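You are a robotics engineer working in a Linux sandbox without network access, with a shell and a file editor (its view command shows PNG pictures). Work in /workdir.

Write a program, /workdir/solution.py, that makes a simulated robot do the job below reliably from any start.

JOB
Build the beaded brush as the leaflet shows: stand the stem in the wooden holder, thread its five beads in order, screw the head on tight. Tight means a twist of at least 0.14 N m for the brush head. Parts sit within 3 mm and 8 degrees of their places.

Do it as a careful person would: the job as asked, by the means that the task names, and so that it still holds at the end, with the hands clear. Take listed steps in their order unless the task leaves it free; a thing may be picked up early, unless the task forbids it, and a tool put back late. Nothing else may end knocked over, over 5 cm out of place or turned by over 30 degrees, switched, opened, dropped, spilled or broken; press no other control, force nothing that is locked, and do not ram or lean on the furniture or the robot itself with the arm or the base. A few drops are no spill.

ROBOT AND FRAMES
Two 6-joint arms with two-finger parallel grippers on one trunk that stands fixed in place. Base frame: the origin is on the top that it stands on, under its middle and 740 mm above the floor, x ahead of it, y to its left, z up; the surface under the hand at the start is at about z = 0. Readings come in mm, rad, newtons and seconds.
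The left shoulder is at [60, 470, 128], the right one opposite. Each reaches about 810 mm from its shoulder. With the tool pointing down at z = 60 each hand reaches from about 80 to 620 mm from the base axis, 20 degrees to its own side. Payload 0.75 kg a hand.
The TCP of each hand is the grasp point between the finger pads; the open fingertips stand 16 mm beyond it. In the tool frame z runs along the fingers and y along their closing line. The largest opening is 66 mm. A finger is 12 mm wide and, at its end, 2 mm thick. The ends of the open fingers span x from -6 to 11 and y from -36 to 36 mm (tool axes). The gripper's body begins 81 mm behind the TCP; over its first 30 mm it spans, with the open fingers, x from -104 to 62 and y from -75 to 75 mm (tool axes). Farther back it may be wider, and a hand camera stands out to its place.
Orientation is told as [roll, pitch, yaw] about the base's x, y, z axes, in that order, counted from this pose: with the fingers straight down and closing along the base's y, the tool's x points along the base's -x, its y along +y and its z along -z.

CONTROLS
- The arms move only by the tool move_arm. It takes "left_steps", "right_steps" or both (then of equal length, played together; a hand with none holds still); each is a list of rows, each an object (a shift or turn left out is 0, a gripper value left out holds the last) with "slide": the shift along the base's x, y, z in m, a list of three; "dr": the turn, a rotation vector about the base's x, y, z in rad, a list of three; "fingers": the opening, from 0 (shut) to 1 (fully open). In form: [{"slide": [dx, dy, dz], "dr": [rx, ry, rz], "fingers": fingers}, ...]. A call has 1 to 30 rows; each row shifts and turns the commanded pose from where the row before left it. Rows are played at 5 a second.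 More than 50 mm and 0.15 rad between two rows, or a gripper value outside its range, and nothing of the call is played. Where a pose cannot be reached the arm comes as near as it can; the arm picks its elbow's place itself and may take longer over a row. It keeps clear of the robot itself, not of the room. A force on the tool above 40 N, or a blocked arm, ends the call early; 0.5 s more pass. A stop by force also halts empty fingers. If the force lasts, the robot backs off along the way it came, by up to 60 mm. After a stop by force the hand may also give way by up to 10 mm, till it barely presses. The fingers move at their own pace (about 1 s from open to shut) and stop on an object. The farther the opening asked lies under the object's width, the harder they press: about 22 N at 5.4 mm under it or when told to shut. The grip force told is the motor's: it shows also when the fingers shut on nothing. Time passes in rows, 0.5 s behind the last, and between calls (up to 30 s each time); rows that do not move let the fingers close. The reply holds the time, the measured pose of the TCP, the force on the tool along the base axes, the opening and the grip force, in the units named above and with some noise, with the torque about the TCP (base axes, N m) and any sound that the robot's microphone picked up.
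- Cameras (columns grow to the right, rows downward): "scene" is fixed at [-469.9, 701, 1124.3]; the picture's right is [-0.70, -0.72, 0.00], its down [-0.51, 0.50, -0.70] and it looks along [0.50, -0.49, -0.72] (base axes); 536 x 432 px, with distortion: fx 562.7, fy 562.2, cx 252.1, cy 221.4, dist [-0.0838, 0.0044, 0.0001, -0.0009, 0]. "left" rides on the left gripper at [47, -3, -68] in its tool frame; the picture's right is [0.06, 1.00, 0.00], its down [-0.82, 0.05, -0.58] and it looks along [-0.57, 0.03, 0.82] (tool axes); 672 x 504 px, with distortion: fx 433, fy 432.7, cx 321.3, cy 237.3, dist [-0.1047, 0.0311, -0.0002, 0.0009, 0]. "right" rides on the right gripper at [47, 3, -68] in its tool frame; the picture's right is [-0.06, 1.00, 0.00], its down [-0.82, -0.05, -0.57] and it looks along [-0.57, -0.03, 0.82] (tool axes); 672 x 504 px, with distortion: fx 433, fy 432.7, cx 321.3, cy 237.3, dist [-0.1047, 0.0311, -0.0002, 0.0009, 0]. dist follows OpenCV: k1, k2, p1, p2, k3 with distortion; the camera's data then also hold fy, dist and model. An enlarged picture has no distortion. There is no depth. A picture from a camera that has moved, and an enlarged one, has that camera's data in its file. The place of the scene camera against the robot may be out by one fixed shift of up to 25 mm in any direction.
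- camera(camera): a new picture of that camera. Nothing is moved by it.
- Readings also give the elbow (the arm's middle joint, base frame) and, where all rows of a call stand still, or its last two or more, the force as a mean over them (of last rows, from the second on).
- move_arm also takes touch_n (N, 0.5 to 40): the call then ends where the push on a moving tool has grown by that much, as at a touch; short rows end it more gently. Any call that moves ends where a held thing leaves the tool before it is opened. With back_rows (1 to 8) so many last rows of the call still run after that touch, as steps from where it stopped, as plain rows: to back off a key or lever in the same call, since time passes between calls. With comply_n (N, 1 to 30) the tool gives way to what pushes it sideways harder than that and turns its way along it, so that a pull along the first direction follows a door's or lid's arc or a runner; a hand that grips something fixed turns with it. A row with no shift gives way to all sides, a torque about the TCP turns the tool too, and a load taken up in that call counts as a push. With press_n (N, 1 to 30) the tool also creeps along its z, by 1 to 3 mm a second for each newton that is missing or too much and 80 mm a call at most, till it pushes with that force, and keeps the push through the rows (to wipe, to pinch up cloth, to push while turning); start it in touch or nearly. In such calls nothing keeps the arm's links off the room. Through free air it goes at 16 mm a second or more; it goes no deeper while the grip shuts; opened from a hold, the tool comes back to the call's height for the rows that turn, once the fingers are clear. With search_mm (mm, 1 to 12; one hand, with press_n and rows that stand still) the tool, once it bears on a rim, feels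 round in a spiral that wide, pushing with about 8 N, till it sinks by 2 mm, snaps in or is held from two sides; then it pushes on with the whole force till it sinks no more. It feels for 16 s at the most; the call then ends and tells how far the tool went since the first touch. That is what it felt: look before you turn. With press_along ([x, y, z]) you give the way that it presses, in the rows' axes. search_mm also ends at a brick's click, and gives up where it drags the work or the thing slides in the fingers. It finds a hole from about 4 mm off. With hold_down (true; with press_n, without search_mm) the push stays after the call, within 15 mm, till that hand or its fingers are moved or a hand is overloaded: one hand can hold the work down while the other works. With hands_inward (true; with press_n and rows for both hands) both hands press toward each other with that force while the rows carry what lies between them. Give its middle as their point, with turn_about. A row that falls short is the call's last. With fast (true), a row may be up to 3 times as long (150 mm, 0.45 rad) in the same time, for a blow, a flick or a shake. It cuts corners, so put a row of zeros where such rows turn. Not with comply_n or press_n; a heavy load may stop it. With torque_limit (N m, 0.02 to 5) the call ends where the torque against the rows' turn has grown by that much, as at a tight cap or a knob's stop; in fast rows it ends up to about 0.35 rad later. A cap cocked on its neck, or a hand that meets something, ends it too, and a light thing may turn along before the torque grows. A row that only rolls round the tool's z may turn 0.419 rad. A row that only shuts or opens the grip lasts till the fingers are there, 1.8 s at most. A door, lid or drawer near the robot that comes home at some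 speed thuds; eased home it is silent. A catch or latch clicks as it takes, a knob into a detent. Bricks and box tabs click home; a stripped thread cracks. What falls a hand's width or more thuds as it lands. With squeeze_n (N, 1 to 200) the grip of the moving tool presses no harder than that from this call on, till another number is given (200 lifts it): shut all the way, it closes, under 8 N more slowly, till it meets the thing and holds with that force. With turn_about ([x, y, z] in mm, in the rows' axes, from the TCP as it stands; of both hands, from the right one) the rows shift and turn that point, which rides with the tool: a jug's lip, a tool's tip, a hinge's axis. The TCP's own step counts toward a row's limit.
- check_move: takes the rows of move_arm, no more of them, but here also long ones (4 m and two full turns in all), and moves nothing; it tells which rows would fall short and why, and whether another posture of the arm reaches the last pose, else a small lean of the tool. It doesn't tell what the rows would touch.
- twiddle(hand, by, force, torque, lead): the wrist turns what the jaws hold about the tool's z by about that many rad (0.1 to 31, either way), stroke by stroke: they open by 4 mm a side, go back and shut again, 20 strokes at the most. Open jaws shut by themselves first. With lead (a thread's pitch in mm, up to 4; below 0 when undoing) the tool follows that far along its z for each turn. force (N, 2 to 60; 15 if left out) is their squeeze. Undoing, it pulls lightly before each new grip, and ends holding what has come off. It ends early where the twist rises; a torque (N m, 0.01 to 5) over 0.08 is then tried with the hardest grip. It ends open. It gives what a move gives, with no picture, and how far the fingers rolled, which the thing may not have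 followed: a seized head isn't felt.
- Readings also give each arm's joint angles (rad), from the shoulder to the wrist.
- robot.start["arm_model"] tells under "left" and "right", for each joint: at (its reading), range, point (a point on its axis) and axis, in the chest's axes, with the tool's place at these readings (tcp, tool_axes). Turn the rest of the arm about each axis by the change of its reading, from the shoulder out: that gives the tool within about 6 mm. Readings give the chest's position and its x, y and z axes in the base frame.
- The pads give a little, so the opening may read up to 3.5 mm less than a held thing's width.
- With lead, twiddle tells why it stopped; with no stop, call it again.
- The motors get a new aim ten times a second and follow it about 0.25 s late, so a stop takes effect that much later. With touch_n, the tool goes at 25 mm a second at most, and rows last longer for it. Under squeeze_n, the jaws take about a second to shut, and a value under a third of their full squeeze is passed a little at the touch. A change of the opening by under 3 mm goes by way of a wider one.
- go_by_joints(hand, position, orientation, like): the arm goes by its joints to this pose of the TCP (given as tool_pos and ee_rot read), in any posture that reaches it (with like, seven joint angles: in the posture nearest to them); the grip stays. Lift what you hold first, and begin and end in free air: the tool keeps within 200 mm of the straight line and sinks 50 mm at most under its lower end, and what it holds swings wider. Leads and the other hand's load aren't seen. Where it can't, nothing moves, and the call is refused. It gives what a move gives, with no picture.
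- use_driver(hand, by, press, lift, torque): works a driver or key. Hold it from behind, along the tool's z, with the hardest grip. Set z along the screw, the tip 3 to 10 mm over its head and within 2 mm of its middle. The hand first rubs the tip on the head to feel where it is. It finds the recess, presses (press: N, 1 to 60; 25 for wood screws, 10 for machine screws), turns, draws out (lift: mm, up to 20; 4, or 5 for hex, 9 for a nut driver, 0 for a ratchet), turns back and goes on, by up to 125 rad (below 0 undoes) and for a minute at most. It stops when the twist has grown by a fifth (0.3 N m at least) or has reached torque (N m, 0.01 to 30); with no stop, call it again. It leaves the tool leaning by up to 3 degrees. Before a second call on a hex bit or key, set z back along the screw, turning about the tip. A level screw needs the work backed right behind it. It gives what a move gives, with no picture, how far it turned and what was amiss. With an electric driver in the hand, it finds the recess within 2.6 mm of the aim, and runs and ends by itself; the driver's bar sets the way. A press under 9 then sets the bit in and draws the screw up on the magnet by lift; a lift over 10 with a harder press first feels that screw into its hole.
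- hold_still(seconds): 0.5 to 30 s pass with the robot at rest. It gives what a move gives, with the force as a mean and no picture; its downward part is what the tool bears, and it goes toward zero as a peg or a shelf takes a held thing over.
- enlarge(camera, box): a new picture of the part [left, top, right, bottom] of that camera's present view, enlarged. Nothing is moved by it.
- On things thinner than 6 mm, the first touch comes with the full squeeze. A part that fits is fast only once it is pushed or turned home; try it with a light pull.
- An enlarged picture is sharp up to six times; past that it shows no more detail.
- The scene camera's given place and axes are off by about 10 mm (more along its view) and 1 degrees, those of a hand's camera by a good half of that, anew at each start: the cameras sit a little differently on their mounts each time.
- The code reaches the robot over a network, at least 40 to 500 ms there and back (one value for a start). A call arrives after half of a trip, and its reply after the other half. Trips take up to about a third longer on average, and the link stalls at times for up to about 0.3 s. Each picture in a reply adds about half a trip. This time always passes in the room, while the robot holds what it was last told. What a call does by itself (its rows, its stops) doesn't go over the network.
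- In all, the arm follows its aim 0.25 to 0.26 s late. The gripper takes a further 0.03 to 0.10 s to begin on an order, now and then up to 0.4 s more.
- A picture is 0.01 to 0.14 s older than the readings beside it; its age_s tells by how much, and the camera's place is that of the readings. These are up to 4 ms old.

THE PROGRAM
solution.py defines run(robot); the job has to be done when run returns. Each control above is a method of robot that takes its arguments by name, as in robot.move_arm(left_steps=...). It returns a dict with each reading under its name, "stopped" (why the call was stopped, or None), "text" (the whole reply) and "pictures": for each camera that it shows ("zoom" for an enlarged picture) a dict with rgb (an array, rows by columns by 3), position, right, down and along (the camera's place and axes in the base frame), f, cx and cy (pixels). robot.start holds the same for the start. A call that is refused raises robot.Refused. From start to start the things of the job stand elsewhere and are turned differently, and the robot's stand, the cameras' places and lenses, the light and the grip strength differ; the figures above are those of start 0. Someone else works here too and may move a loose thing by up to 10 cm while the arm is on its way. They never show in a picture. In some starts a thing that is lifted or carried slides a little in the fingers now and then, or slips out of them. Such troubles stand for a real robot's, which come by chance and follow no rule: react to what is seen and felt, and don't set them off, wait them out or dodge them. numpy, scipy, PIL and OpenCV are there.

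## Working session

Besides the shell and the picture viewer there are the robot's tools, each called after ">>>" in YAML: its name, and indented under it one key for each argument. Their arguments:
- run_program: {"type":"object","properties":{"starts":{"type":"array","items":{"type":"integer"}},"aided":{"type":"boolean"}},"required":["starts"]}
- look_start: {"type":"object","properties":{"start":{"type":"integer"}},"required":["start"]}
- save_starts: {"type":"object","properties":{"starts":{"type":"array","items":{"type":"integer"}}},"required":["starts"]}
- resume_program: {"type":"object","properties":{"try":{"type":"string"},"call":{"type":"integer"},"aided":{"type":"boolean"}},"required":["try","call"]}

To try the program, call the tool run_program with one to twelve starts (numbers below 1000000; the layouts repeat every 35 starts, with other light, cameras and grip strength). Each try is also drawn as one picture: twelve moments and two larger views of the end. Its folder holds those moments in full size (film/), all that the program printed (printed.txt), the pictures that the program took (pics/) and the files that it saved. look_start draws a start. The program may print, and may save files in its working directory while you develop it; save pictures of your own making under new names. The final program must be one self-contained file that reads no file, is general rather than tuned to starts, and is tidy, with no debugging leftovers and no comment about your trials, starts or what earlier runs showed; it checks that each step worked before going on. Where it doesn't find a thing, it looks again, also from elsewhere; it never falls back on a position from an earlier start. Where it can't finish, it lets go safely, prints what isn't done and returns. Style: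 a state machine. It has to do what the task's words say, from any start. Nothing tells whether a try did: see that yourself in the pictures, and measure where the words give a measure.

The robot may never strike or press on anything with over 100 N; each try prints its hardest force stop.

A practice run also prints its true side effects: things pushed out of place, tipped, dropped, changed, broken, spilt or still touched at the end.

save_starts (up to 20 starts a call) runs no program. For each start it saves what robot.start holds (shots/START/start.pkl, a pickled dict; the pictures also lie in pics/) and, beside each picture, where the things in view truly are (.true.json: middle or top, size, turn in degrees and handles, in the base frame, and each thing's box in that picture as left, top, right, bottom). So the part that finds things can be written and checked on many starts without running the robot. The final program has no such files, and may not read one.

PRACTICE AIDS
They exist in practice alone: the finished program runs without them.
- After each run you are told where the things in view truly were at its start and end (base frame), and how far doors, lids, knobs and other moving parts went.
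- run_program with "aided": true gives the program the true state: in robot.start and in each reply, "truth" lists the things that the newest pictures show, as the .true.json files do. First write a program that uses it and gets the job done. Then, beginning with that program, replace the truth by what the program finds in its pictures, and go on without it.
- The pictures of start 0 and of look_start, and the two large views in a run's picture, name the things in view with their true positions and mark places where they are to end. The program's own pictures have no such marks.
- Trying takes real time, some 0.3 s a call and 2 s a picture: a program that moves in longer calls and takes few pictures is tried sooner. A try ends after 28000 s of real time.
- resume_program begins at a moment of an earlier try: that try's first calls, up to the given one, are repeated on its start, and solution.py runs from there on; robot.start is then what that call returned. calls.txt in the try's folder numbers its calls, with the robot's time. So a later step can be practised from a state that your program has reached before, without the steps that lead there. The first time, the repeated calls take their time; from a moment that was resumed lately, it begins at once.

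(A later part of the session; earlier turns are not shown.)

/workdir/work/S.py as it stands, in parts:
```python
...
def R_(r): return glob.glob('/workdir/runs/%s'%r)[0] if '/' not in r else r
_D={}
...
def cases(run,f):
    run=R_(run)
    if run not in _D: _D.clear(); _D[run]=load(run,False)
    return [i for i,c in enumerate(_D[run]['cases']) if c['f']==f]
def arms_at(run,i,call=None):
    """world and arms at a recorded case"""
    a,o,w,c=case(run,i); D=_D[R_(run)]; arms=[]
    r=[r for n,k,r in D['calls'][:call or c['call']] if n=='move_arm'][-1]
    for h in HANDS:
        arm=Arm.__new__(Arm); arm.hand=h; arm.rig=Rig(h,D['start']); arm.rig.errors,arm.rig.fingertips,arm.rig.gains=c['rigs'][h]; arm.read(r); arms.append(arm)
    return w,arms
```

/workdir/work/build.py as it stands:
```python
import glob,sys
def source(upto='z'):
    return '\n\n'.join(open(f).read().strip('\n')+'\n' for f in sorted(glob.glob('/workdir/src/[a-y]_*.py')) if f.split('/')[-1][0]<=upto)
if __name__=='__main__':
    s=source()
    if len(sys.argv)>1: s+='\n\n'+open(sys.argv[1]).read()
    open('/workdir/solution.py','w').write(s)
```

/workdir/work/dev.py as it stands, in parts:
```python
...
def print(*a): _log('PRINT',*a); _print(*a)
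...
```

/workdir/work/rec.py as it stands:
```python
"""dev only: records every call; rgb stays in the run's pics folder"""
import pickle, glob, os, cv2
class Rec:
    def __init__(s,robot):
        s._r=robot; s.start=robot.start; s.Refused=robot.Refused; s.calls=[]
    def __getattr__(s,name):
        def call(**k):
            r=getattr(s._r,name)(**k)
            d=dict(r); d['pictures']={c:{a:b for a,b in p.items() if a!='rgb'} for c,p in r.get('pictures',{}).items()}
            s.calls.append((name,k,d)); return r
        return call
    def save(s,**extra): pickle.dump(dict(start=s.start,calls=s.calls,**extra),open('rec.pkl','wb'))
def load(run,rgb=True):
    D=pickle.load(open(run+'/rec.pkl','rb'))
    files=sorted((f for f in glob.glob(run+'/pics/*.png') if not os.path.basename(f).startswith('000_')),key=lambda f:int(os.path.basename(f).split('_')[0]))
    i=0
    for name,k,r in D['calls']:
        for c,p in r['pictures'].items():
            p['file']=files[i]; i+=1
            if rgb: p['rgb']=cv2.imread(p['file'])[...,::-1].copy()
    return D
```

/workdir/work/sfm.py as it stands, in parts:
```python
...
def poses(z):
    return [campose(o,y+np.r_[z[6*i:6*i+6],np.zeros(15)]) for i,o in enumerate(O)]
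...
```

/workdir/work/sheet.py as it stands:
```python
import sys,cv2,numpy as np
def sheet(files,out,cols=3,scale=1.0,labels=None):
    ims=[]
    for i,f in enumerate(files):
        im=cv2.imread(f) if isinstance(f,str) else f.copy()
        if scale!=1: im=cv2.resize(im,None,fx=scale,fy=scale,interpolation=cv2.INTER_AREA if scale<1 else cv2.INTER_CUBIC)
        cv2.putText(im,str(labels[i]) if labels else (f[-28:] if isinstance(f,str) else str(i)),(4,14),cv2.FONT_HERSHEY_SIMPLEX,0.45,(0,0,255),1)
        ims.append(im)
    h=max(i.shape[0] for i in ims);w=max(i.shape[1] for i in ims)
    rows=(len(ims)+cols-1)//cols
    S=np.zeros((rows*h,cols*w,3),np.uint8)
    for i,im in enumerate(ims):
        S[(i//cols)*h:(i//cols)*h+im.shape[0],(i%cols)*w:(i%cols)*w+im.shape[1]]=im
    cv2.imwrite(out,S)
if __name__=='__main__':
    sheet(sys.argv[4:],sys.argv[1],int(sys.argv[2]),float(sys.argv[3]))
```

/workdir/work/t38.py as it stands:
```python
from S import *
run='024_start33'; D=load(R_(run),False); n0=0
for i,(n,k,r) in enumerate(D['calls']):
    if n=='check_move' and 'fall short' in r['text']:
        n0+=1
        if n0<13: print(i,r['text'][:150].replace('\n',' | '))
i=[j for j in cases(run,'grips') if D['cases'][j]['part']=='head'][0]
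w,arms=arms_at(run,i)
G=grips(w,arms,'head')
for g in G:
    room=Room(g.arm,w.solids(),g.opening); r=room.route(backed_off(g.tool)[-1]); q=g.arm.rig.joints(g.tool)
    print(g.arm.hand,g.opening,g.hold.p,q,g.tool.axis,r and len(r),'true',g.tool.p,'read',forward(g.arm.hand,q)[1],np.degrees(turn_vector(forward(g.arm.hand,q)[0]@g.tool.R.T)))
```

```bash
cd /workdir; cat src/d_view.py src/e_fit.py; cat work/S.py
```

```text
# --------------------------------------------------------------------------
# Cameras and pictures
# --------------------------------------------------------------------------

class Rig:
    """What turns one arm's joint readings into true poses of its tool and camera.

    errors: six joint offsets, the shift of the arm's base and the turn of the camera on its mount.
    fingertips: the point between the fingertips, in the camera's frame.
    """

    SPREAD = np.array([0.03] * 3 + [0.06] * 3 + [6.0] * 3 + [0.01] * 3)

    def __init__(self, hand, start):
        self.hand = hand
        self.lens = start["pictures"][hand]
        tool = Pose(np.array(start["arm_model"][hand]["tool_axes"]).T, start[hand + "_tool_pos"])
        self.told_mount = tool.inverse() @ self.told_camera(self.lens)
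        self.errors = np.zeros(12)
        self.fingertips = self.told_mount.local(FINGERTIPS)
        self.gains = np.ones(3)

    @staticmethod
    def told_camera(picture):
        axes = np.column_stack([picture["right"], picture["down"], picture["along"]])
        return Pose(Rotation.from_matrix(axes).as_matrix(), picture["position"])

    def mount(self, errors=None):
        R = turn((self.errors if errors is None else errors)[9:]) @ self.told_mount.R
        return Pose(R, FINGERTIPS - R @ self.fingertips)

    def tool(self, q):
        R, p = forward(self.hand, q + self.errors[:6])[:2]
        return Pose(R, p + self.errors[6:9])

    def joints(self, pose):
        """The readings at which the tool truly has this pose, or None."""
        q = inverse(self.hand, pose.moved(-self.errors[6:9]))
        return None if q is None else q - self.errors[:6]

    def cameras(self, q, errors):
        """Axes and places of the camera for many readings at once."""
        R, p = forward(self.hand, q + errors[:6])[:2]
        mount = self.mount(errors)
        return R @ mount.R, p + errors[6:9] + R @ mount.p

    def balance(self, views):
        """Set the colour gains so that the table's colour comes out as (1, 1, 1)."""
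        table = np.array([150, 0, 0]) + grid((150, 6), (400, 6), (0, 1))
        rgb = np.concatenate([sample(cv2.blur(view.rgb, (5, 5)), view.project(table[view.sees(table)]))
                              for view in views])
        rgb = rgb[rgb.min(1) > 40].astype(float)
        chroma = np.log(rgb[:, [0, 2]] / rgb[:, 1:2])
        centre = np.median(chroma, 0)
        for radius in (0.2, 0.1, 0.06, 0.06):
            centre = np.median(chroma[norm(chroma - centre, axis=1) < radius], 0)
        level = np.median(rgb[norm(chroma - centre, axis=1) < 0.06, 1])
        self.gains = 1 / (level * np.exp([centre[0], 0, centre[1]]))


def ramp(x, zero, one):
    return np.clip((x - zero) / (one - zero), 0, 1)


# Warmth, green tint and brightness, from red, green and blue.
OPPONENTS = np.array([[1, 0, -1], [-0.5, 1, -0.5], [0.3, 0.5, 0.2]], np.float32)

# How well a pixel fits a colour, from the logarithms of these three against the table's.
COLOURS = {
    "teal": lambda w, t, b: ramp(t, 0.1, 0.25) * ramp(w, -0.05, -0.2),
    "purple": lambda w, t, b: ramp(t, -0.12, -0.28) * ramp(w + 0.2 * t, 0.15, 0.05),
    "pink": lambda w, t, b: ramp(t, -0.12, -0.25) * ramp(w + 0.2 * t, 0.1, 0.25) * ramp(b, -1.6, -1.2),
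    "gold": lambda w, t, b: ramp(t - 0.165 * w, -0.02, 0.02) * ramp(w, 0.45, 0.75),
    "orange": lambda w, t, b: ramp(w, 1.05, 1.3) * ramp(t - 0.17 * w, 0, -0.04) * ramp(t, 0.03, 0.08),
    "wood": lambda w, t, b: ramp(w, 0.4, 0.55) * ramp(abs(t - 0.11 * w), 0.07, 0.04) * ramp(b, -1.1, -0.8),
    "brown": lambda w, t, b: ramp(w, 0.3, 0.55) * ramp(t - 0.04 * w, 0.01, -0.02) * ramp(t, -0.2, -0.12),
    "pale": lambda w, t, b: (ramp(w + 0.25 * b.clip(0, 0.5), 0.14, 0.24) * ramp(w, 0.62, 0.5)
                             * ramp(abs(t), 0.1, 0.06) * ramp(b, -0.7, -0.3)),
    "dark": lambda w, t, b: ramp(b, -0.25, -0.6) * ramp(w, 0.05, 0.15) * ramp(w, 0.7, 0.5),
    "steel": lambda w, t, b: (ramp(w, 0.08, 0.18) * ramp(w, 0.58, 0.46) * ramp(abs(t - 0.01), 0.09, 0.05)
                              * ramp(b, -1.1, -0.7)),
    "table": lambda w, t, b: ramp(abs(w), 0.17, 0.1) * ramp(abs(t), 0.09, 0.05) * ramp(b, -1.2, -0.9),
}


def sample(image, uv):
    """Bilinear values of an image at the pixels uv[..., 2]; 0 outside."""
    flat = np.asarray(uv, np.float32).reshape(-1, 2)
    flat = np.clip(np.pad(flat, ((0, 256 - len(flat) % 256), (0, 0))), -9, 9999).reshape(-1, 256, 2)
    values = cv2.remap(image, flat, None, cv2.INTER_LINEAR).reshape((-1,) + image.shape[2:])
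    return values[:uv.size // 2].reshape(uv.shape[:-1] + image.shape[2:])


class View:
    """A picture of a hand's camera, free of distortion, with the arm's readings."""

    MARGIN = 20

    def __init__(self, rig, picture, opening):
        self.rig, self.opening = rig, opening
        self.q = inverse(rig.hand, rig.told_camera(picture) @ rig.told_mount.inverse())
        self.f = picture["f"]
        self.centre = np.array([picture["cx"], picture["cy"]], float)
        self.rgb = np.asarray(picture["rgb"], np.uint8)
        self.frame = np.ones(self.rgb.shape[:2], np.float32)
        if "dist" in picture:
            lens = np.array([[self.f, 0, self.centre[0]], [0, picture["fy"], self.centre[1]], [0, 0, 1]])
            self.centre += self.MARGIN
            ideal = np.array([[self.f, 0, self.centre[0]], [0, self.f, self.centre[1]], [0, 0, 1]])
            size = tuple(n + 2 * self.MARGIN for n in self.rgb.shape[1::-1])
            maps = cv2.initUndistortRectifyMap(lens, np.array(picture["dist"], float), None, ideal, size,
                                               cv2.CV_32FC1)
            self.rgb = cv2.remap(self.rgb, *maps, cv2.INTER_CUBIC, borderMode=cv2.BORDER_REPLICATE)
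            self.frame = cv2.remap(self.frame, *maps, cv2.INTER_NEAREST)
        self.frame = cv2.erode(self.frame, np.ones((7, 7)), borderValue=0)
        self.maps = {}
        self.place()

    def place(self, tool=None):
        """Take the poses of the tool and the camera from the rig as it is now, or from a given tool."""
        self.tool = tool or self.rig.tool(self.q)
        self.camera = self.tool @ self.rig.mount()
        self.fingers = [solid.at(self.tool @ side) for side in finger_places(self.opening)
                        for solid in (FINGER, KNUCKLE)]
        return self

    @cached_property
    def image(self):
        return cv2.GaussianBlur(self.rgb.astype(np.float32), (0, 0), 0.8) * self.rig.gains.astype(np.float32)

    @cached_property
    def colours(self):
        colours = cv2.transform(np.log(self.image + 0.04), OPPONENTS)
        coarse = colours[::8, ::8].reshape(-1, 3)
        table = coarse[COLOURS["table"](*coarse.T) > 0.5]
        if len(table) > 200:
            colours[..., 2] -= np.clip(np.median(table[:, 2]), -0.4, 0.4)
        return colours

    def likeness(self, colour):
        if colour not in self.maps:
            self.maps[colour] = COLOURS[colour](*cv2.split(self.colours)).astype(np.float32) * self.frame
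        return self.maps[colour]

    def project(self, points):
        local = self.camera.local(points)
        return self.centre + self.f * local[..., :2] / np.maximum(local[..., 2:], 1.0)

    def rays(self, uv):
        xy = (np.asarray(uv, float) - self.centre) / self.f
        return unit(np.concatenate([xy, np.ones(xy.shape[:-1] + (1,))], -1)) @ self.camera.R.T

    def on_level(self, uv, z):
        """Where the rays through these pixels meet the height z."""
        eye, rays = self.camera.p, self.rays(uv)
        return eye + rays * ((z - eye[2]) / np.minimum(rays[..., 2:], -0.02))

    def scale(self, points):
        """Pixels per mm at some points."""
        return self.f / np.maximum(self.camera.local(points)[..., 2], 1.0)

    def sees(self, points, blockers=()):
        """Which points lie in the picture, and neither behind a finger nor behind a blocker."""
        seen = sample(self.frame, self.project(points)) > 0.99
        for solid in [*self.fingers, *blockers]:
            if seen.any():
                seen[seen] = ~solid.hides(self.camera.p, points[seen], 0.6)
        return seen

    def across(self, points, tangents):
        """The pixels of some edge points, and the directions across the edges there."""
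        uv = self.project(points)
        return uv, unit(self.project(points + 0.01 * tangents) - uv)[..., ::-1] * [1, -1]

    def contrast(self, points, tangents, width):
        """How clearly (0 to 1) the colours differ on the two sides of some edge points."""
        uv, normals = self.across(points, tangents)
        step = sample(self.colours, uv + width * normals) - sample(self.colours, uv - width * normals)
        step = norm(step * [1.2, 2.0, 1.0], axis=-1)
        return step / (step + 0.25)

    def edginess(self, uv, steps):
        """How much more (-1 to 1) the colours change over some steps about these pixels than square to them."""
        across, along = (norm((sample(self.colours, uv + way) - sample(self.colours, uv - way)) * [2, 3, 1], axis=-1)
                         for way in (steps, steps[..., ::-1] * [1, -1]))
        return (across - along) / (across + along + 0.1)

    def find_edges(self, uv, normals, reach):
        """How far along the normals the clearest edge lies, within reach pixels, and how clear it is."""
        offsets = np.arange(-np.ceil(reach) - 1, np.ceil(reach) + 1.1, 0.5)
        lines = uv[:, None] + offsets[:, None] * normals[:, None]
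        aside = normals[:, None, ::-1] * [1.5, -1.5]
        profile = sum(sample(self.image, lines + k * aside) for k in (-1, 0, 1)) / 3
        slope = norm((profile[:, 2:] - profile[:, :-2]) @ OPPONENTS.T * [1.2, 2.0, 1.0], axis=-1)
        slope /= profile.mean((1, 2))[:, None] + 0.15
        offsets, rows = offsets[1:-1], np.arange(len(uv))
        peak = (slope[:, 1:-1] >= slope[:, :-2]) & (slope[:, 1:-1] > slope[:, 2:])
        best = (peak * slope[:, 1:-1] * np.exp(-0.7 * (offsets[1:-1] / reach) ** 2)).argmax(1) + 1
        before, top, after = (slope[rows, best + k] for k in (-1, 0, 1))
        fine = np.clip(0.25 * (after - before) / np.maximum(2 * top - before - after, 1e-6), -0.25, 0.25)
        return offsets[best] + fine, top / (top + 0.03) * peak[rows, best - 1]
# --------------------------------------------------------------------------
# Fitting shapes to pictures
# --------------------------------------------------------------------------

def shown_edges(view, shape, pose, blockers=(), above=-np.inf, count=80):
    """The edge points of a shape that a view shows, with their tangents, in the base frame."""
    points, tangents = shape.edges(pose.local(view.camera.p), count)
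    points, tangents = pose.place(points), tangents @ pose.R.T
    seen = view.sees(points, blockers) & (points[:, 2] > above)
    return points[seen], tangents[seen]


def grid(*axes):
    """All points of a grid, from (reach, step) for each axis."""
    marks = [np.arange(-int(reach / step), int(reach / step) + 1) * step for reach, step in axes]
    return np.stack(np.meshgrid(*marks, indexing="ij"), -1).reshape(-1, len(axes))


def best_by_edges(views, shape, pose, shifts, width=0.4, **limits):
    """The pose with the one of these shifts at which its edges show best; and their score, up to 1."""
    total, count = np.zeros(len(shifts)), 12
    for view in views:
        points, tangents = shown_edges(view, shape, pose, count=48, **limits)
        if len(points):
            reach = max(1.3, width * view.scale(pose.p))
            total += view.contrast(points + shifts[:, None], tangents, reach).sum(1)
            count += len(points)
    return pose.moved(shifts[total.argmax()] * (total.max() > 0)), total.max() / count


def best_of(fits, count=1):
    """The best of some pairs (pose, score)."""
    return sorted(fits, key=lambda fit: -fit[1])[:count]


def cube(reach, step):
    return grid(*[(reach, step)] * 3)


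def refine(views, shape, pose, spread, reaches=(1.2, 0.8, 0.5, 0.35), **limits):
    """Move a pose till the shape's edges lie on those in the views.

    spread says how far it may be expected to go: three shifts and three turns in the base frame.
    Returns the pose and the share of its edges that were found.
    """
    first, weights, share = pose, 1 / np.square(np.maximum(spread, 1e-6)), 0.0
    for reach in reaches:
        rows, gaps, clear, noise = [], [], [], []
        for view in views:
            points, tangents = shown_edges(view, shape, pose, **limits)
            if len(points) < 5:
                continue
            uv, normals = view.across(points, tangents)
            scale = view.scale(points)
            offsets, clearness = view.find_edges(uv, normals, max(2.0, reach * scale.mean()))
            depthwise = -(normals * (uv - view.centre)).sum(1) / view.f
            across = np.column_stack([normals, depthwise]) @ view.camera.R.T
            rows.append(np.hstack([across, np.cross(points - pose.p, across)]))
            gaps.append(offsets / scale)
            clear.append(clearness)
            noise.append(np.hypot(0.6 / scale, 0.25 * reach))
        if not rows:
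            return pose, 0.0
        rows, gaps, clear, noise = (np.concatenate(x) for x in (rows, gaps, clear, noise))
        gone, step = np.r_[pose.p - first.p, turn_vector(pose.R @ first.R.T)], np.zeros(6)
        for tolerance in (4.0, 2.5, 1.5, 1.5):
            trust = clear / (1 + ((gaps - rows @ step) / (tolerance * noise)) ** 2) ** 2
            weighted = rows.T * (0.2 * trust / noise ** 2)
            step = np.linalg.solve(weighted @ rows + np.diag(weights), weighted @ gaps - weights * gone)
        pose, share = Pose(turn(step[3:]) @ pose.R, pose.p + step[:3]), trust.mean()
    return pose, share


def blobs(view, colour):
    """Middles and areas of the patches of a colour, and how much paper lies round each."""
    mask = cv2.morphologyEx(np.uint8(view.likeness(colour) > 0.5), cv2.MORPH_CLOSE, np.ones((3, 3)))
    mask = cv2.morphologyEx(mask, cv2.MORPH_OPEN, np.ones((3, 3)))
    found = []
    for contour in cv2.findContours(mask, cv2.RETR_CCOMP, cv2.CHAIN_APPROX_SIMPLE)[0]:
        hull = cv2.convexHull(contour)
        moments = cv2.moments(hull)
        if moments["m00"] > 25 and cv2.contourArea(contour, oriented=True) < 0:
            middle = np.array([moments["m10"], moments["m01"]]) / moments["m00"]
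            around = middle + 1.8 * np.sqrt(moments["m00"] / np.pi) * rings([(1, 0)], 24)[0, :, :2]
            found.append((middle, moments["m00"], sample(view.likeness("pale"), around).mean()))
    return found


def sightings(view, colour, height, area, sizes=(0.25, 2.0)):
    """Pixels and places of the patches that could be a thing of about this area (mm2) at this height."""
    found = []
    for middle, pixels, paper in blobs(view, colour):
        place = view.on_level(middle, height)
        slant = view.rays(middle) @ view.camera.axis
        size = pixels * slant / view.scale(place) ** 2 / area
        if sizes[0] < size < sizes[1] and paper < 0.65 and on_table(place):
            found.append((middle, place))
    return found


def on_table(place):
    return -130 < place[0] < 680 and abs(place[1]) < 560


def colour_match(views, shape, axes, places, blockers=(), doubt=0.3):
    """For many poses of a shape: how well (up to 1) all its colours show in the views.

    doubt counts as so many views against each pose, which weighs down those that are seen little.
    """
    fit, shown = np.zeros((2, len(shape.skin), len(places)))
    for view in views:
        ends = places + 0.7 * shape.high * axes[:, :, 2]
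        rows = np.nonzero(view.sees(places, blockers) | view.sees(ends, blockers))[0]
        if not len(rows):
            continue
        R, p = axes[rows].transpose(0, 2, 1), places[rows, None]
        for i, (colour, skin) in enumerate(shape.skin.items()):
            points = skin[:, 0] @ R + p
            facing = ((skin[:, 1] @ R) * unit(view.camera.p - points)).sum(-1)
            weight = facing * (facing > 0.25)
            weight /= weight.sum(1, keepdims=True) + 1e-9
            weight[weight > 0] *= view.sees(points[weight > 0], blockers)
            likeness = sample(view.likeness(colour), view.project(points))
            if len(shape.skin) == 1:
                ring = rings([(1.3 * np.hypot(shape.radius, 0.5 * shape.high), 0)], 16)[0] @ view.camera.R.T
                likeness -= sample(view.likeness(colour), view.project(p + ring)).mean(1, keepdims=True)
            fit[i, rows] += (weight * likeness).sum(1)
            shown[i, rows] += weight.sum(1)
    return np.exp(np.log((fit / (shown + doubt)).clip(0.01)).mean(0))


def find_fingertips(views):
    """Measure where the camera sits against the fingertips, which show alike in all these views."""
    view = copy.copy(views[0])
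    view.image = np.mean([each.image for each in views], 0)
    view.colours = cv2.transform(np.log(view.image + 0.04), OPPONENTS)
    view.fingers = []
    edges = finger_edges(view.opening)
    pose = view.tool
    for reach, step in ((21, 1.4), (2, 0.4)):
        pose = best_by_edges([view], edges, pose, cube(reach, step), width=step)[0]
    pose, share = refine([view], edges, pose, [3] * 3 + [0.01] * 3)
    if share > 0.4:
        view.rig.fingertips = view.camera.local(pose.place(FINGERTIPS))
    return share > 0.4


def adjust(rigs, marks):
    """Find the rigs' errors from marks seen in many views.

    marks: {name: (place, heights that it may have, [(view, pixel), ...])}. Returns their places.
    """
    names = list(marks)
    seen = [(i, view, uv) for i, name in enumerate(names) for view, uv in marks[name][2]]
    groups = []
    for rig in rigs:
        own = [(i, view.q, (uv - view.centre) / view.f) for i, view, uv in seen if view.rig is rig]
        groups.append([np.array(column) for column in zip(*own)])

    def misses(x):
        places, out = x[24:].reshape(-1, 3), []
        for rig, errors, group in zip(rigs, x[:24].reshape(2, 12), groups):
            if group:
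                R, p = rig.cameras(group[1], errors)
                local = np.einsum("nji,nj->ni", R, places[group[0]] - p)
                out.append(((local[:, :2] / local[:, 2:] - group[2]) / 0.0015).ravel())
        heights = [min(abs(place[2] - z) for z in marks[name][1]) for name, place in zip(names, places)]
        return np.concatenate([*out, np.array(heights) / 0.7])

    def residuals(x, tolerance):
        miss = misses(x)
        return np.r_[np.sign(miss) * tolerance * np.sqrt(np.log1p((miss / tolerance) ** 2)), x[:24] / spread[:24]]

    x = np.concatenate([rig.errors for rig in rigs] + [marks[name][0] for name in names])
    spread = np.r_[Rig.SPREAD, Rig.SPREAD, np.full(3 * len(names), 10.0)]
    for tolerance in (30, 6, 1.5):
        x = least_squares(residuals, x, x_scale=spread, args=(tolerance,), max_nfev=30, ftol=1e-4).x
    for rig, errors in zip(rigs, x[:24].reshape(2, 12)):
        rig.errors = errors
    return dict(zip(names, x[24:].reshape(-1, 3)))
import sys; sys.path.insert(0,'/workdir/work')
import build
open('/workdir/work/_sol.py','w').write(build.source())
from _sol import *
import pickle,glob,os,time
from rec import load
from sheet import sheet
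np.set_printoptions(suppress=True,linewidth=200,precision=2)
def truth(r): return {t['name']+('' if 'board' not in t['name'] else str(int(t['size'][0]))):t for t in r['truth']}
def alltruth(D):
    T=truth(D['start'])
    for n,k,r in D['calls']:
        if 'truth' in r:
            for a,b in truth(r).items(): T.setdefault(a,b)
    return T
def survey_views(D,n=8):
    rigs={h:Rig(h,D['start']) for h in HANDS}; views=[]
    for h in HANDS:
        V=[View(rigs[h],r['pictures'][h],D['start'][h+'_gripper_width']) for nm,k,r in D['calls'] if h in r['pictures']][:n]
        rigs[h].balance(V); views+=V
    return rigs,views
def bgr(v,gain=140): return np.ascontiguousarray(np.clip(v.rgb*v.rig.gains*[.87,1,1.13]*gain,0,255).astype(np.uint8)[...,::-1])
def cal15(rig):
    rig.errors=np.r_[np.radians([-0.3,-0.05,0.18,0.95,-0.54,-0.24]),-0.8,-1.6,0.7,np.radians([-0.59,-0.36,0.2])]
    rig.fingertips=Pose(rig.mount().R,rig.told_mount.p+[5.7,10.7,1.1]).local(FINGERTIPS)
def closeups():
    L=pickle.load(open('/workdir/runs/008_start15/log.pkl','rb')); rig=Rig('right',L['start']); cal15(rig)
    V=[View(rig,e['pic'],66.) for e in [e for e in L['log'] if 'pic' in e][:28]]; rig.balance(V[::2])
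    return rig,V,truth(L['start'])
def dots(im,v,P,col=(0,0,255),r=1):
    for u in v.project(np.atleast_2d(P)):
        if abs(u).max()<2000: cv2.circle(im,(int(round(u[0]*16)),int(round(u[1]*16))),int(r*16),col,-1,cv2.LINE_AA,4)
    return im
def overlay(v,shape,pose,im=None,col=(0,0,255),r=1,**k):
    return dots(bgr(v) if im is None else im,v,shown_edges(v,shape,pose,**k)[0],col,r)
def crop(im,v,p,mm,size=300):
    u=v.project(np.array(p,float)); k=size/(mm*v.scale(np.array(p,float))); M=np.array([[k,0,size/2-k*u[0]],[0,k,size/2-k*u[1]]]); return cv2.warpAffine(im,M,(size,size),flags=cv2.INTER_CUBIC)
SURVEYS={int(r.split('start')[1]):r for r in glob.glob('/workdir/runs/01[178]_*')}
TN={'head':'brush head','stem':'brush stem'}
def fulltruth(n,D):
    T=alltruth(D)
    for f in glob.glob('/workdir/shots/%d/pics/*.true.json'%n):
        import json
        j=json.load(open(f)); j=j if isinstance(j,list) else j.get('things',[])
        for a,b in truth({'truth':j}).items(): T.setdefault(a,b)
    return T
def calibrated(n):
    D=load(SURVEYS[n]); rigs,views=survey_views(D); T=alltruth(D); f='/workdir/work/cache/cal%d.pkl'%n
    if not os.path.exists(f):
        for h in HANDS: find_fingertips([v for v in views if v.rig is rigs[h]])
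        for v in views: v.place()
        P=adjust(list(rigs.values()),first_marks(views))
        off=np.median([P[k]-T[k]['centre'] for k in P if k in T],0)*[1,1,0]
        pickle.dump(({h:(r.errors,r.fingertips) for h,r in rigs.items()},off,P),open(f,'wb'))
    c,off,P=pickle.load(open(f,'rb'))
    for h in HANDS: rigs[h].errors,rigs[h].fingertips=c[h]
    for v in views: v.place()
    return rigs,views,T,off,P
def R_(r): return glob.glob('/workdir/runs/%s'%r)[0] if '/' not in r else r
_D={}
def case(run,i):
    """args, out, world, case dict of a recorded perception call"""
    run=R_(run)
    if run not in _D: _D.clear(); _D[run]=load(run,False)
    D=_D[run]; c=D['cases'][i]; rigs={}
    for h in HANDS:
        rigs[h]=Rig(h,D['start']); rigs[h].errors,rigs[h].fingertips,rigs[h].gains=c['rigs'][h]
    def un(x):
        if isinstance(x,list): return [un(y) for y in x]
        if isinstance(x,tuple) and x and isinstance(x[0],str) and x[0][0]=='#':
            if x[0]=='#pose': return Pose(x[1],x[2])
            if x[0]=='#solid': return Solid(x[1])
            if x[0]=='#shape': return SHAPES[x[1]]
            if x[0]=='#world':
                w=World(); w.poses={k:un(v) for k,v in x[1].items()}; return w
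            if x[0]=='#arm':
                a=Arm.__new__(Arm); a.hand=x[1]; a.rig=rigs[x[1]]; a.q=x[2]; return a
            if x[0]=='#view':
                r=D['calls'][x[2]][2]; p=dict(next(iter(r['pictures'].values()))); p['rgb']=cv2.imread(p['file'])[...,::-1].copy()
                v=View(rigs[x[1]],p,x[3]); v.truth=truth(r) if 'truth' in r else {}; v.place(un(x[4])); v.fingers+=[Solid(s) for s in (x[5] if len(x)>5 else [])]; return v
        return x
    return un(c['args']),un(c['out']),un(c['world']),c
def cases(run,f):
    run=R_(run)
    if run not in _D: _D.clear(); _D[run]=load(run,False)
    return [i for i,c in enumerate(_D[run]['cases']) if c['f']==f]
def arms_at(run,i,call=None):
    """world and arms at a recorded case"""
    a,o,w,c=case(run,i); D=_D[R_(run)]; arms=[]
    r=[r for n,k,r in D['calls'][:call or c['call']] if n=='move_arm'][-1]
    for h in HANDS:
        arm=Arm.__new__(Arm); arm.hand=h; arm.rig=Rig(h,D['start']); arm.rig.errors,arm.rig.fingertips,arm.rig.gains=c['rigs'][h]; arm.read(r); arms.append(arm)
    return w,arms
```

```bash
cd /workdir/work; export OMP_NUM_THREADS=1 OPENBLAS_NUM_THREADS=1; cat t41.py; python3 t41.py '02[134]*' | tail -75
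```

```text
from S import *
import S
rows=[]
for run in [r for a in sys.argv[1:] for r in sorted(glob.glob('/workdir/runs/'+a))]:
    idx=cases(run,'find_tip')+cases(run,'sharpen'); D=S._D[run]
    for i in sorted(idx):
        c=D['cases'][i]
        if c['out'] is None or i+1>=len(D['cases']) or D['cases'][i+1]['f']!='find_load' or (c['f']=='sharpen' and c['args'][0]!='holder'): continue
        c2=D['cases'][i+1]; call=c2['call']-1; r=D['calls'][call][2]
        if 'truth' not in r: continue
        T=truth(r); part=c['part']; hold=Pose(*c2['out'][0][1:])
        v=c2['args'][1][0]; hand=v[1]; rig=Rig(hand,D['start']); rig.errors,rig.fingertips,rig.gains=c2['rigs'][hand]
        p=next(iter(r['pictures'].values())); q=inverse(hand,rig.told_camera(p)@rig.told_mount.inverse()); tool=rig.tool(q)
        P=tool@hold; name=TN.get(part,part)
        if name not in T: continue
        last=[truth(x[2]) for x in D['calls'][-200:] if 'truth' in x[2] and x[2]['pictures']]; st=np.mean([t['brush stem']['centre'] for t in last if 'brush stem' in t],0)
        mouth=c['out'] if part!='stem' else c['out'][2]+[0,0,12]
        est=P.place([0,0,44*(part=='stem')])-mouth; tru=np.array(T[name]['centre'])-[*np.round(st[:2],-1),134 if part!='stem' else 24]
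        e=tru-est; s=unit((mouth-(tool@rig.mount()).p)*[1,1,0]); slant=np.arctan2(-hold.axis[0],-hold.axis[2])
        rows.append((slant,e@s,e@np.cross(UP,s),e[2],run[-11:],i,part,hand,T[name].get('tilt')))
rows.sort(key=lambda r:r[0])
for part in ('stem','bead','head'):
    for lo,hi in ((-2,.3),(.3,.5),(.5,.7),(.7,3)):
        a=np.array([r[1:4] for r in rows if part in r[6] and lo<=r[0]<hi])
        if len(a): print(part,lo,hi,len(a),'mean',a.mean(0),'std',a.std(0),'max',abs(a).max(0))
for r in rows:
    if np.hypot(r[1],r[2])>1.4: print('%.2f  %.1f %.1f %.1f'%r[:4],*r[4:])
stem 0.3 0.5 17 mean [ 1.78  0.1  -0.42] std [0.67 0.59 0.38] max [3.23 1.14 1.08]
bead -2 0.3 2 mean [-5.32  2.42 -1.41] std [5.25 2.22 1.02] max [10.57  4.65  2.43]
bead 0.3 0.5 63 mean [-0.01  0.04  0.09] std [0.61 0.4  0.53] max [1.77 1.25 1.47]
bead 0.5 0.7 14 mean [-0.07  0.04 -0.26] std [0.64 0.51 0.79] max [1.48 0.9  1.84]
bead 0.7 3 1 mean [-1.49 -1.07 -2.2 ] std [0. 0. 0.] max [1.49 1.07 2.2 ]
head 0.3 0.5 8 mean [-0.24  0.15  0.52] std [0.47 0.28 0.56] max [1.22 0.7  1.49]
head 0.7 3 6 mean [ 1.38  0.24 -0.17] std [2.22 0.57 1.08] max [5.41 1.08 2.57]
-0.06  -10.6 4.6 -2.4 /021_start2 20 teal bead right 30
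0.37  1.8 -0.8 -1.2 /021_start2 31 teal bead right 1
0.39  1.7 -0.5 -1.4 /021_start2 63 purple bead left 1
0.45  2.4 0.2 -0.4 /023_start1 7 stem right 3
0.45  2.7 1.1 -0.5 021_start17 7 stem right 1
0.45  2.1 0.1 0.3 /021_start4 7 stem right 3
0.46  1.6 0.4 -1.1 024_start11 7 stem right 2
0.46  1.7 -1.0 -0.6 /021_start2 7 stem left 2
0.46  2.1 0.2 -0.0 /021_start1 7 stem right 2
0.46  1.6 -1.1 0.0 /023_start0 12 stem right 3
0.46  2.5 0.1 -0.5 024_start19 7 stem right 2
0.46  1.6 0.5 -0.6 024_start30 7 stem right 2
0.47  2.0 0.4 -0.3 021_start23 7 stem right 2
0.47  2.1 0.3 -0.6 023_start23 9 stem right 3
0.47  3.2 0.9 0.1 024_start28 10 stem right 2
0.61  1.5 0.9 -1.7 024_start28 18 teal bead right 1
0.82  5.4 0.1 -2.6 023_start23 81 head right 0
0.97  3.2 -0.8 0.2 024_start28 58 head right 1
1.18  -1.5 -1.1 -2.2 021_start17 31 pink bead right 1
```

```bash
cd /workdir/work; export OMP_NUM_THREADS=1 OPENBLAS_NUM_THREADS=1; python3 t38.py 2>&1 | tail -30; ls ../runs/024_start33 ../shots/33/pics
```

```text
461 left hand would fall short: row 28, 29, 30 (row 28: the arm would meet the robot's body; short by 4.0 mm and 0.0 rad; no clear posture reaches the las
464 right hand would fall short: row 27, 28, 29, 30 (row 27: the arm would meet the robot's body; short by 7.0 mm and 0.0 rad; no clear posture reaches th
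467 left hand would fall short: row 29, 30 (row 29: the arm would meet the robot's body; short by 3.0 mm and 0.0 rad; no clear posture reaches the last po
470 right hand would fall short: row 27, 28, 29, 30 (row 27: the arm would meet the robot's body; short by 7.0 mm and 0.0 rad; no clear posture reaches th
473 left hand would fall short: row 28, 29, 30 (row 28: the arm would meet the robot's body; short by 4.0 mm and 0.0 rad; no clear posture reaches the las
474 left hand would fall short: row 27, 28, 29, 30 (row 27: the arm would meet the robot's body; short by 4.0 mm and 0.0 rad; no clear posture reaches the
477 right hand would fall short: row 25, 26, 27, 28, 29, 30 (row 25: the arm would meet the robot's body; short by 4.0 mm and 0.0 rad; no clear posture re
478 right hand would fall short: row 26, 27, 28, 29, 30 (row 26: the arm would meet the robot's body; short by 7.0 mm and 0.0 rad; no clear posture reache
481 left hand would fall short: row 29, 30 (row 29: the arm would meet the robot's body; short by 4.0 mm and 0.0 rad; no clear posture reaches the last po
484 right hand would fall short: row 27, 28, 29, 30 (row 27: the arm would meet the robot's body; short by 3.0 mm and 0.0 rad; no clear posture reaches th
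487 left hand would fall short: row 30 (row 30: the arm would meet the robot's body; short by 3.0 mm and 0.0 rad; no clear posture reaches the last pose f
490 right hand would fall short: row 28, 29, 30 (row 28: the arm would meet the robot's body; short by 6.0 mm and 0.0 rad; no clear posture reaches the la
left 35.0 [-14.25   0.01  15.27] [ 1.36  0.59  1.44  0.45  1.18 -1.11] [-0.37 -0.04 -0.93] 1 true [ 80.27 -15.65  23.75] read [ 82.14 -15.51  26.64] [-1.    1.94 -0.33]
right 35.0 [-14.25   0.01  15.27] [ 1.38  0.55  1.52  0.37  1.2  -2.77] [-0.37 -0.04 -0.93] 1 true [ 80.27 -15.65  23.75] read [ 79.17 -15.43  22.56] [-0.29 -1.53 -1.22]
left 35.0 [-12.06   0.18  20.18] [ 1.28  0.53  1.62  0.74  1.02 -1.37] [-0.51 -0.23 -0.83] 1 true [ 82.06 -13.65  24.34] read [ 85.49 -14.72  28.2 ] [-1.5   1.45  0.02]
right 35.0 [-12.06   0.18  20.18] [ 1.34  0.72  1.28  0.43  1.52 -2.78] [-0.51 -0.23 -0.83] 1 true [ 82.06 -13.65  24.34] read [ 80.78 -13.76  22.14] [-0.7  -2.03 -1.14]
left 35.0 [-12.4    0.    19.59] [ 1.34  0.42  1.8   0.72  0.72 -1.47] [-0.34 -0.38 -0.86] 1 true [ 80.01 -11.8   24.  ] read [ 84.   -12.13  26.54] [-1.    1.08  0.09]
left 35.0 [-2.58  0.17 14.59] [ 1.3   0.55  1.59  0.74  1.02 -1.34] [-0.51 -0.23 -0.83] 1 true [ 74.68 -21.81  24.34] read [ 78.17 -22.84  28.22] [-1.46  1.47 -0.  ]
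right 35.0 [-2.58  0.17 14.59] [ 1.35  0.68  1.34  0.43  1.49 -2.79] [-0.51 -0.23 -0.83] 1 true [ 74.68 -21.81  24.34] read [ 73.49 -22.01  22.14] [-0.68 -2.02 -1.1 ]
right 35.0 [-12.4    0.    19.59] [ 1.42  0.8   1.11  0.26  1.68 -2.56] [-0.34 -0.38 -0.86] 1 true [ 80.01 -11.8   24.  ] read [ 78.8  -11.25  22.32] [-0.14 -2.32 -1.21]
../runs/024_start33:
calls.txt
film
film.png
log.txt
pics
printed.txt
rec.pkl
solution.py

../shots/33/pics:
000_left.json
000_left.png
000_left.true.json
000_right.json
000_right.png
000_right.true.json
000_scene.json
000_scene.png
000_scene.true.json
```

View /workdir/runs/024_start33/film.png

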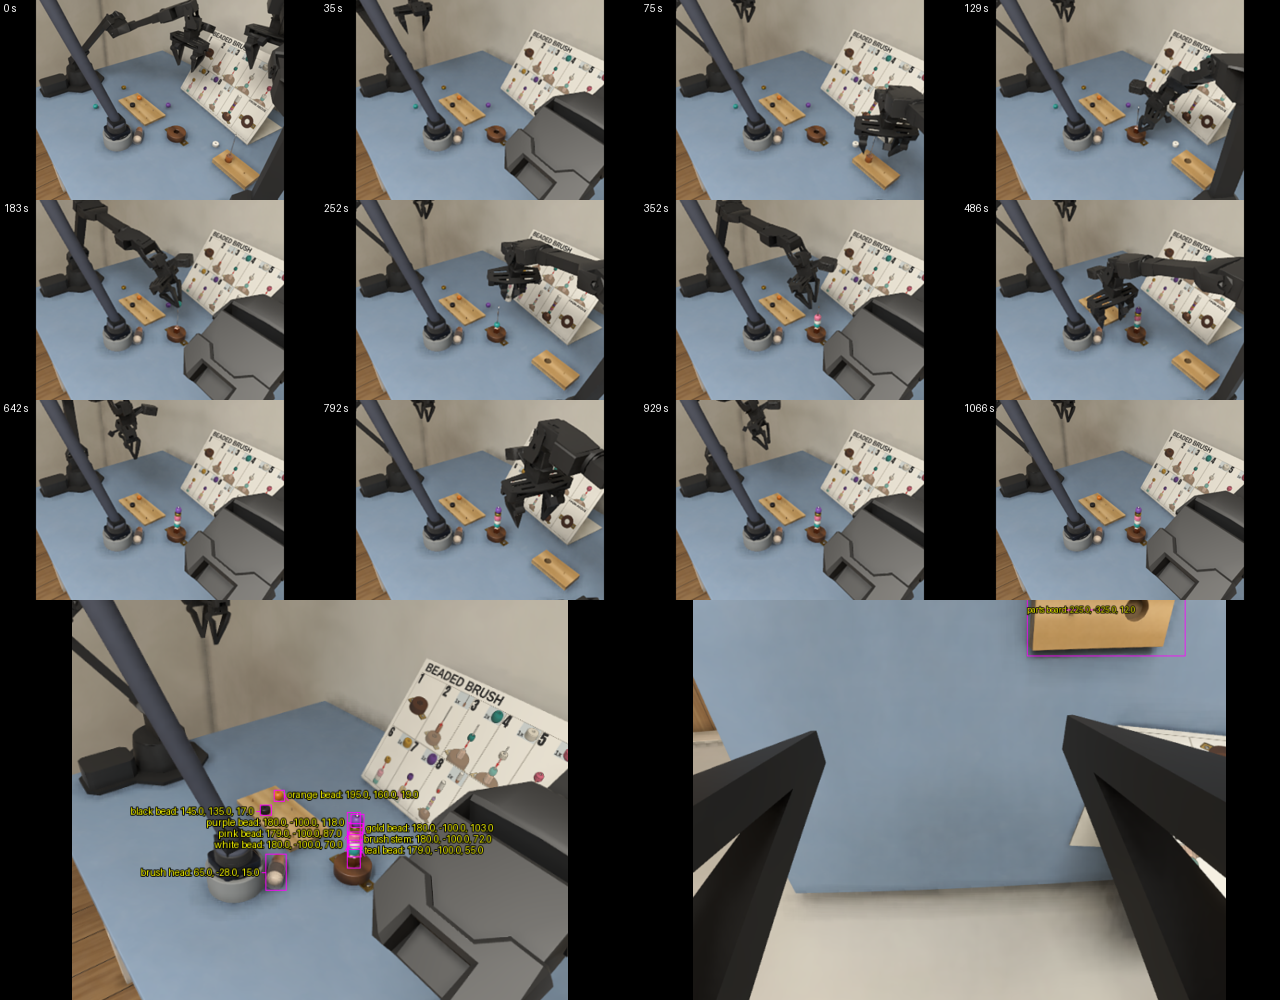

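```bash
cd /workdir; grep -n "head" runs/024_start33/log.txt | head -30 | cut -c1-200; cd work; python3 - <<'E'
from S import *
run='024_start33'
i=[j for j in cases(run,'grips')][0]
import S
D=S._D[R_(run)]
i=[j for j in cases(run,'grips') if D['cases'][j]['part']=='head'][0]
w,arms=arms_at(run,i)
for k,p in w.poses.items(): print(k,p.p,p.axis)
print(D['calls'][461][2]['text'])
E
```

```text
133:INSPECT [head right] call 446 t 28
134:    recognise #50 head [ 66.2 -27.1  13.3] tilt 90 yaw -132 edges 0.49
136:PLAN [head right] call 458 t 29
138:PRINT head: no grip is free
139:RECOVER [head right] call 499 t 30
140:INSPECT [head right] call 501 t 30
141:    recognise #52 head [ 66.1 -27.2  13.3] tilt 90 yaw -132 edges 0.48
143:PLAN [head right] call 513 t 31
145:PRINT head: no grip is free
146:RECOVER [head right] call 554 t 32
147:INSPECT [head right] call 556 t 32
148:    recognise #54 head [ 66.  -27.3  13. ] tilt 89 yaw -132 edges 0.49
150:PLAN [head right] call 568 t 33
152:PRINT head: no grip is free
153:RECOVER [head right] call 609 t 34
154:SEARCH [head right] call 611 t 34
155:PRINT head: looking again
157:INSPECT [head left] call 657 t 37
158:    recognise #57 head [ 66.1 -27.2  13.3] tilt 89 yaw -132 edges 0.48
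160:PLAN [head right] call 671 t 38
162:PRINT head: no grip is free
163:RECOVER [head right] call 712 t 39
164:SEARCH [head right] call 714 t 39
165:PRINT head: looking again
167:INSPECT [head left] call 763 t 43
168:    recognise #60 head [ 65.8 -27.2  13.1] tilt 90 yaw -132 edges 0.49
170:PLAN [head right] call 777 t 44
172:PRINT head: no grip is free
173:RECOVER [head right] call 818 t 45
174:SEARCH [head right] call 820 t 45
trunk [ 0.66  0.93 20.  ] [-0.  0.  1.]
leaflet [474. -88.   0.] [0. 0. 1.]
flat board [172. 110.   0.] [0. 0. 1.]
stem board [ 224. -322.    0.] [0. 0. 1.]
holder [180.06 -99.56  12.11] [ 0. -0.  1.]
head [ 66.19 -27.11  13.42] [-0.67 -0.74  0.  ]
stem [180.06 -99.56  28.11] [0. 0. 1.]
pink bead [180.06 -99.56  87.11] [0. 0. 1.]
teal bead [180.06 -99.56  55.11] [0. 0. 1.]
purple bead [180.06 -99.56 118.11] [0. 0. 1.]
orange bead [195.74 160.73  19.  ] [0. 0. 1.]
gold bead [180.06 -99.56 103.11] [0. 0. 1.]
white bead [180.06 -99.56  70.61] [0. 0. 1.]
black bead [147.01 137.79  16.5 ] [0. 0. 1.]
left hand would fall short: row 28, 29, 30 (row 28: the arm would meet the robot's body; short by 4.0 mm and 0.0 rad; no clear posture reaches the last pose from here; it does with the tool turned by [-0.035, 0.524, -0.017] rad about the base axes)
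```

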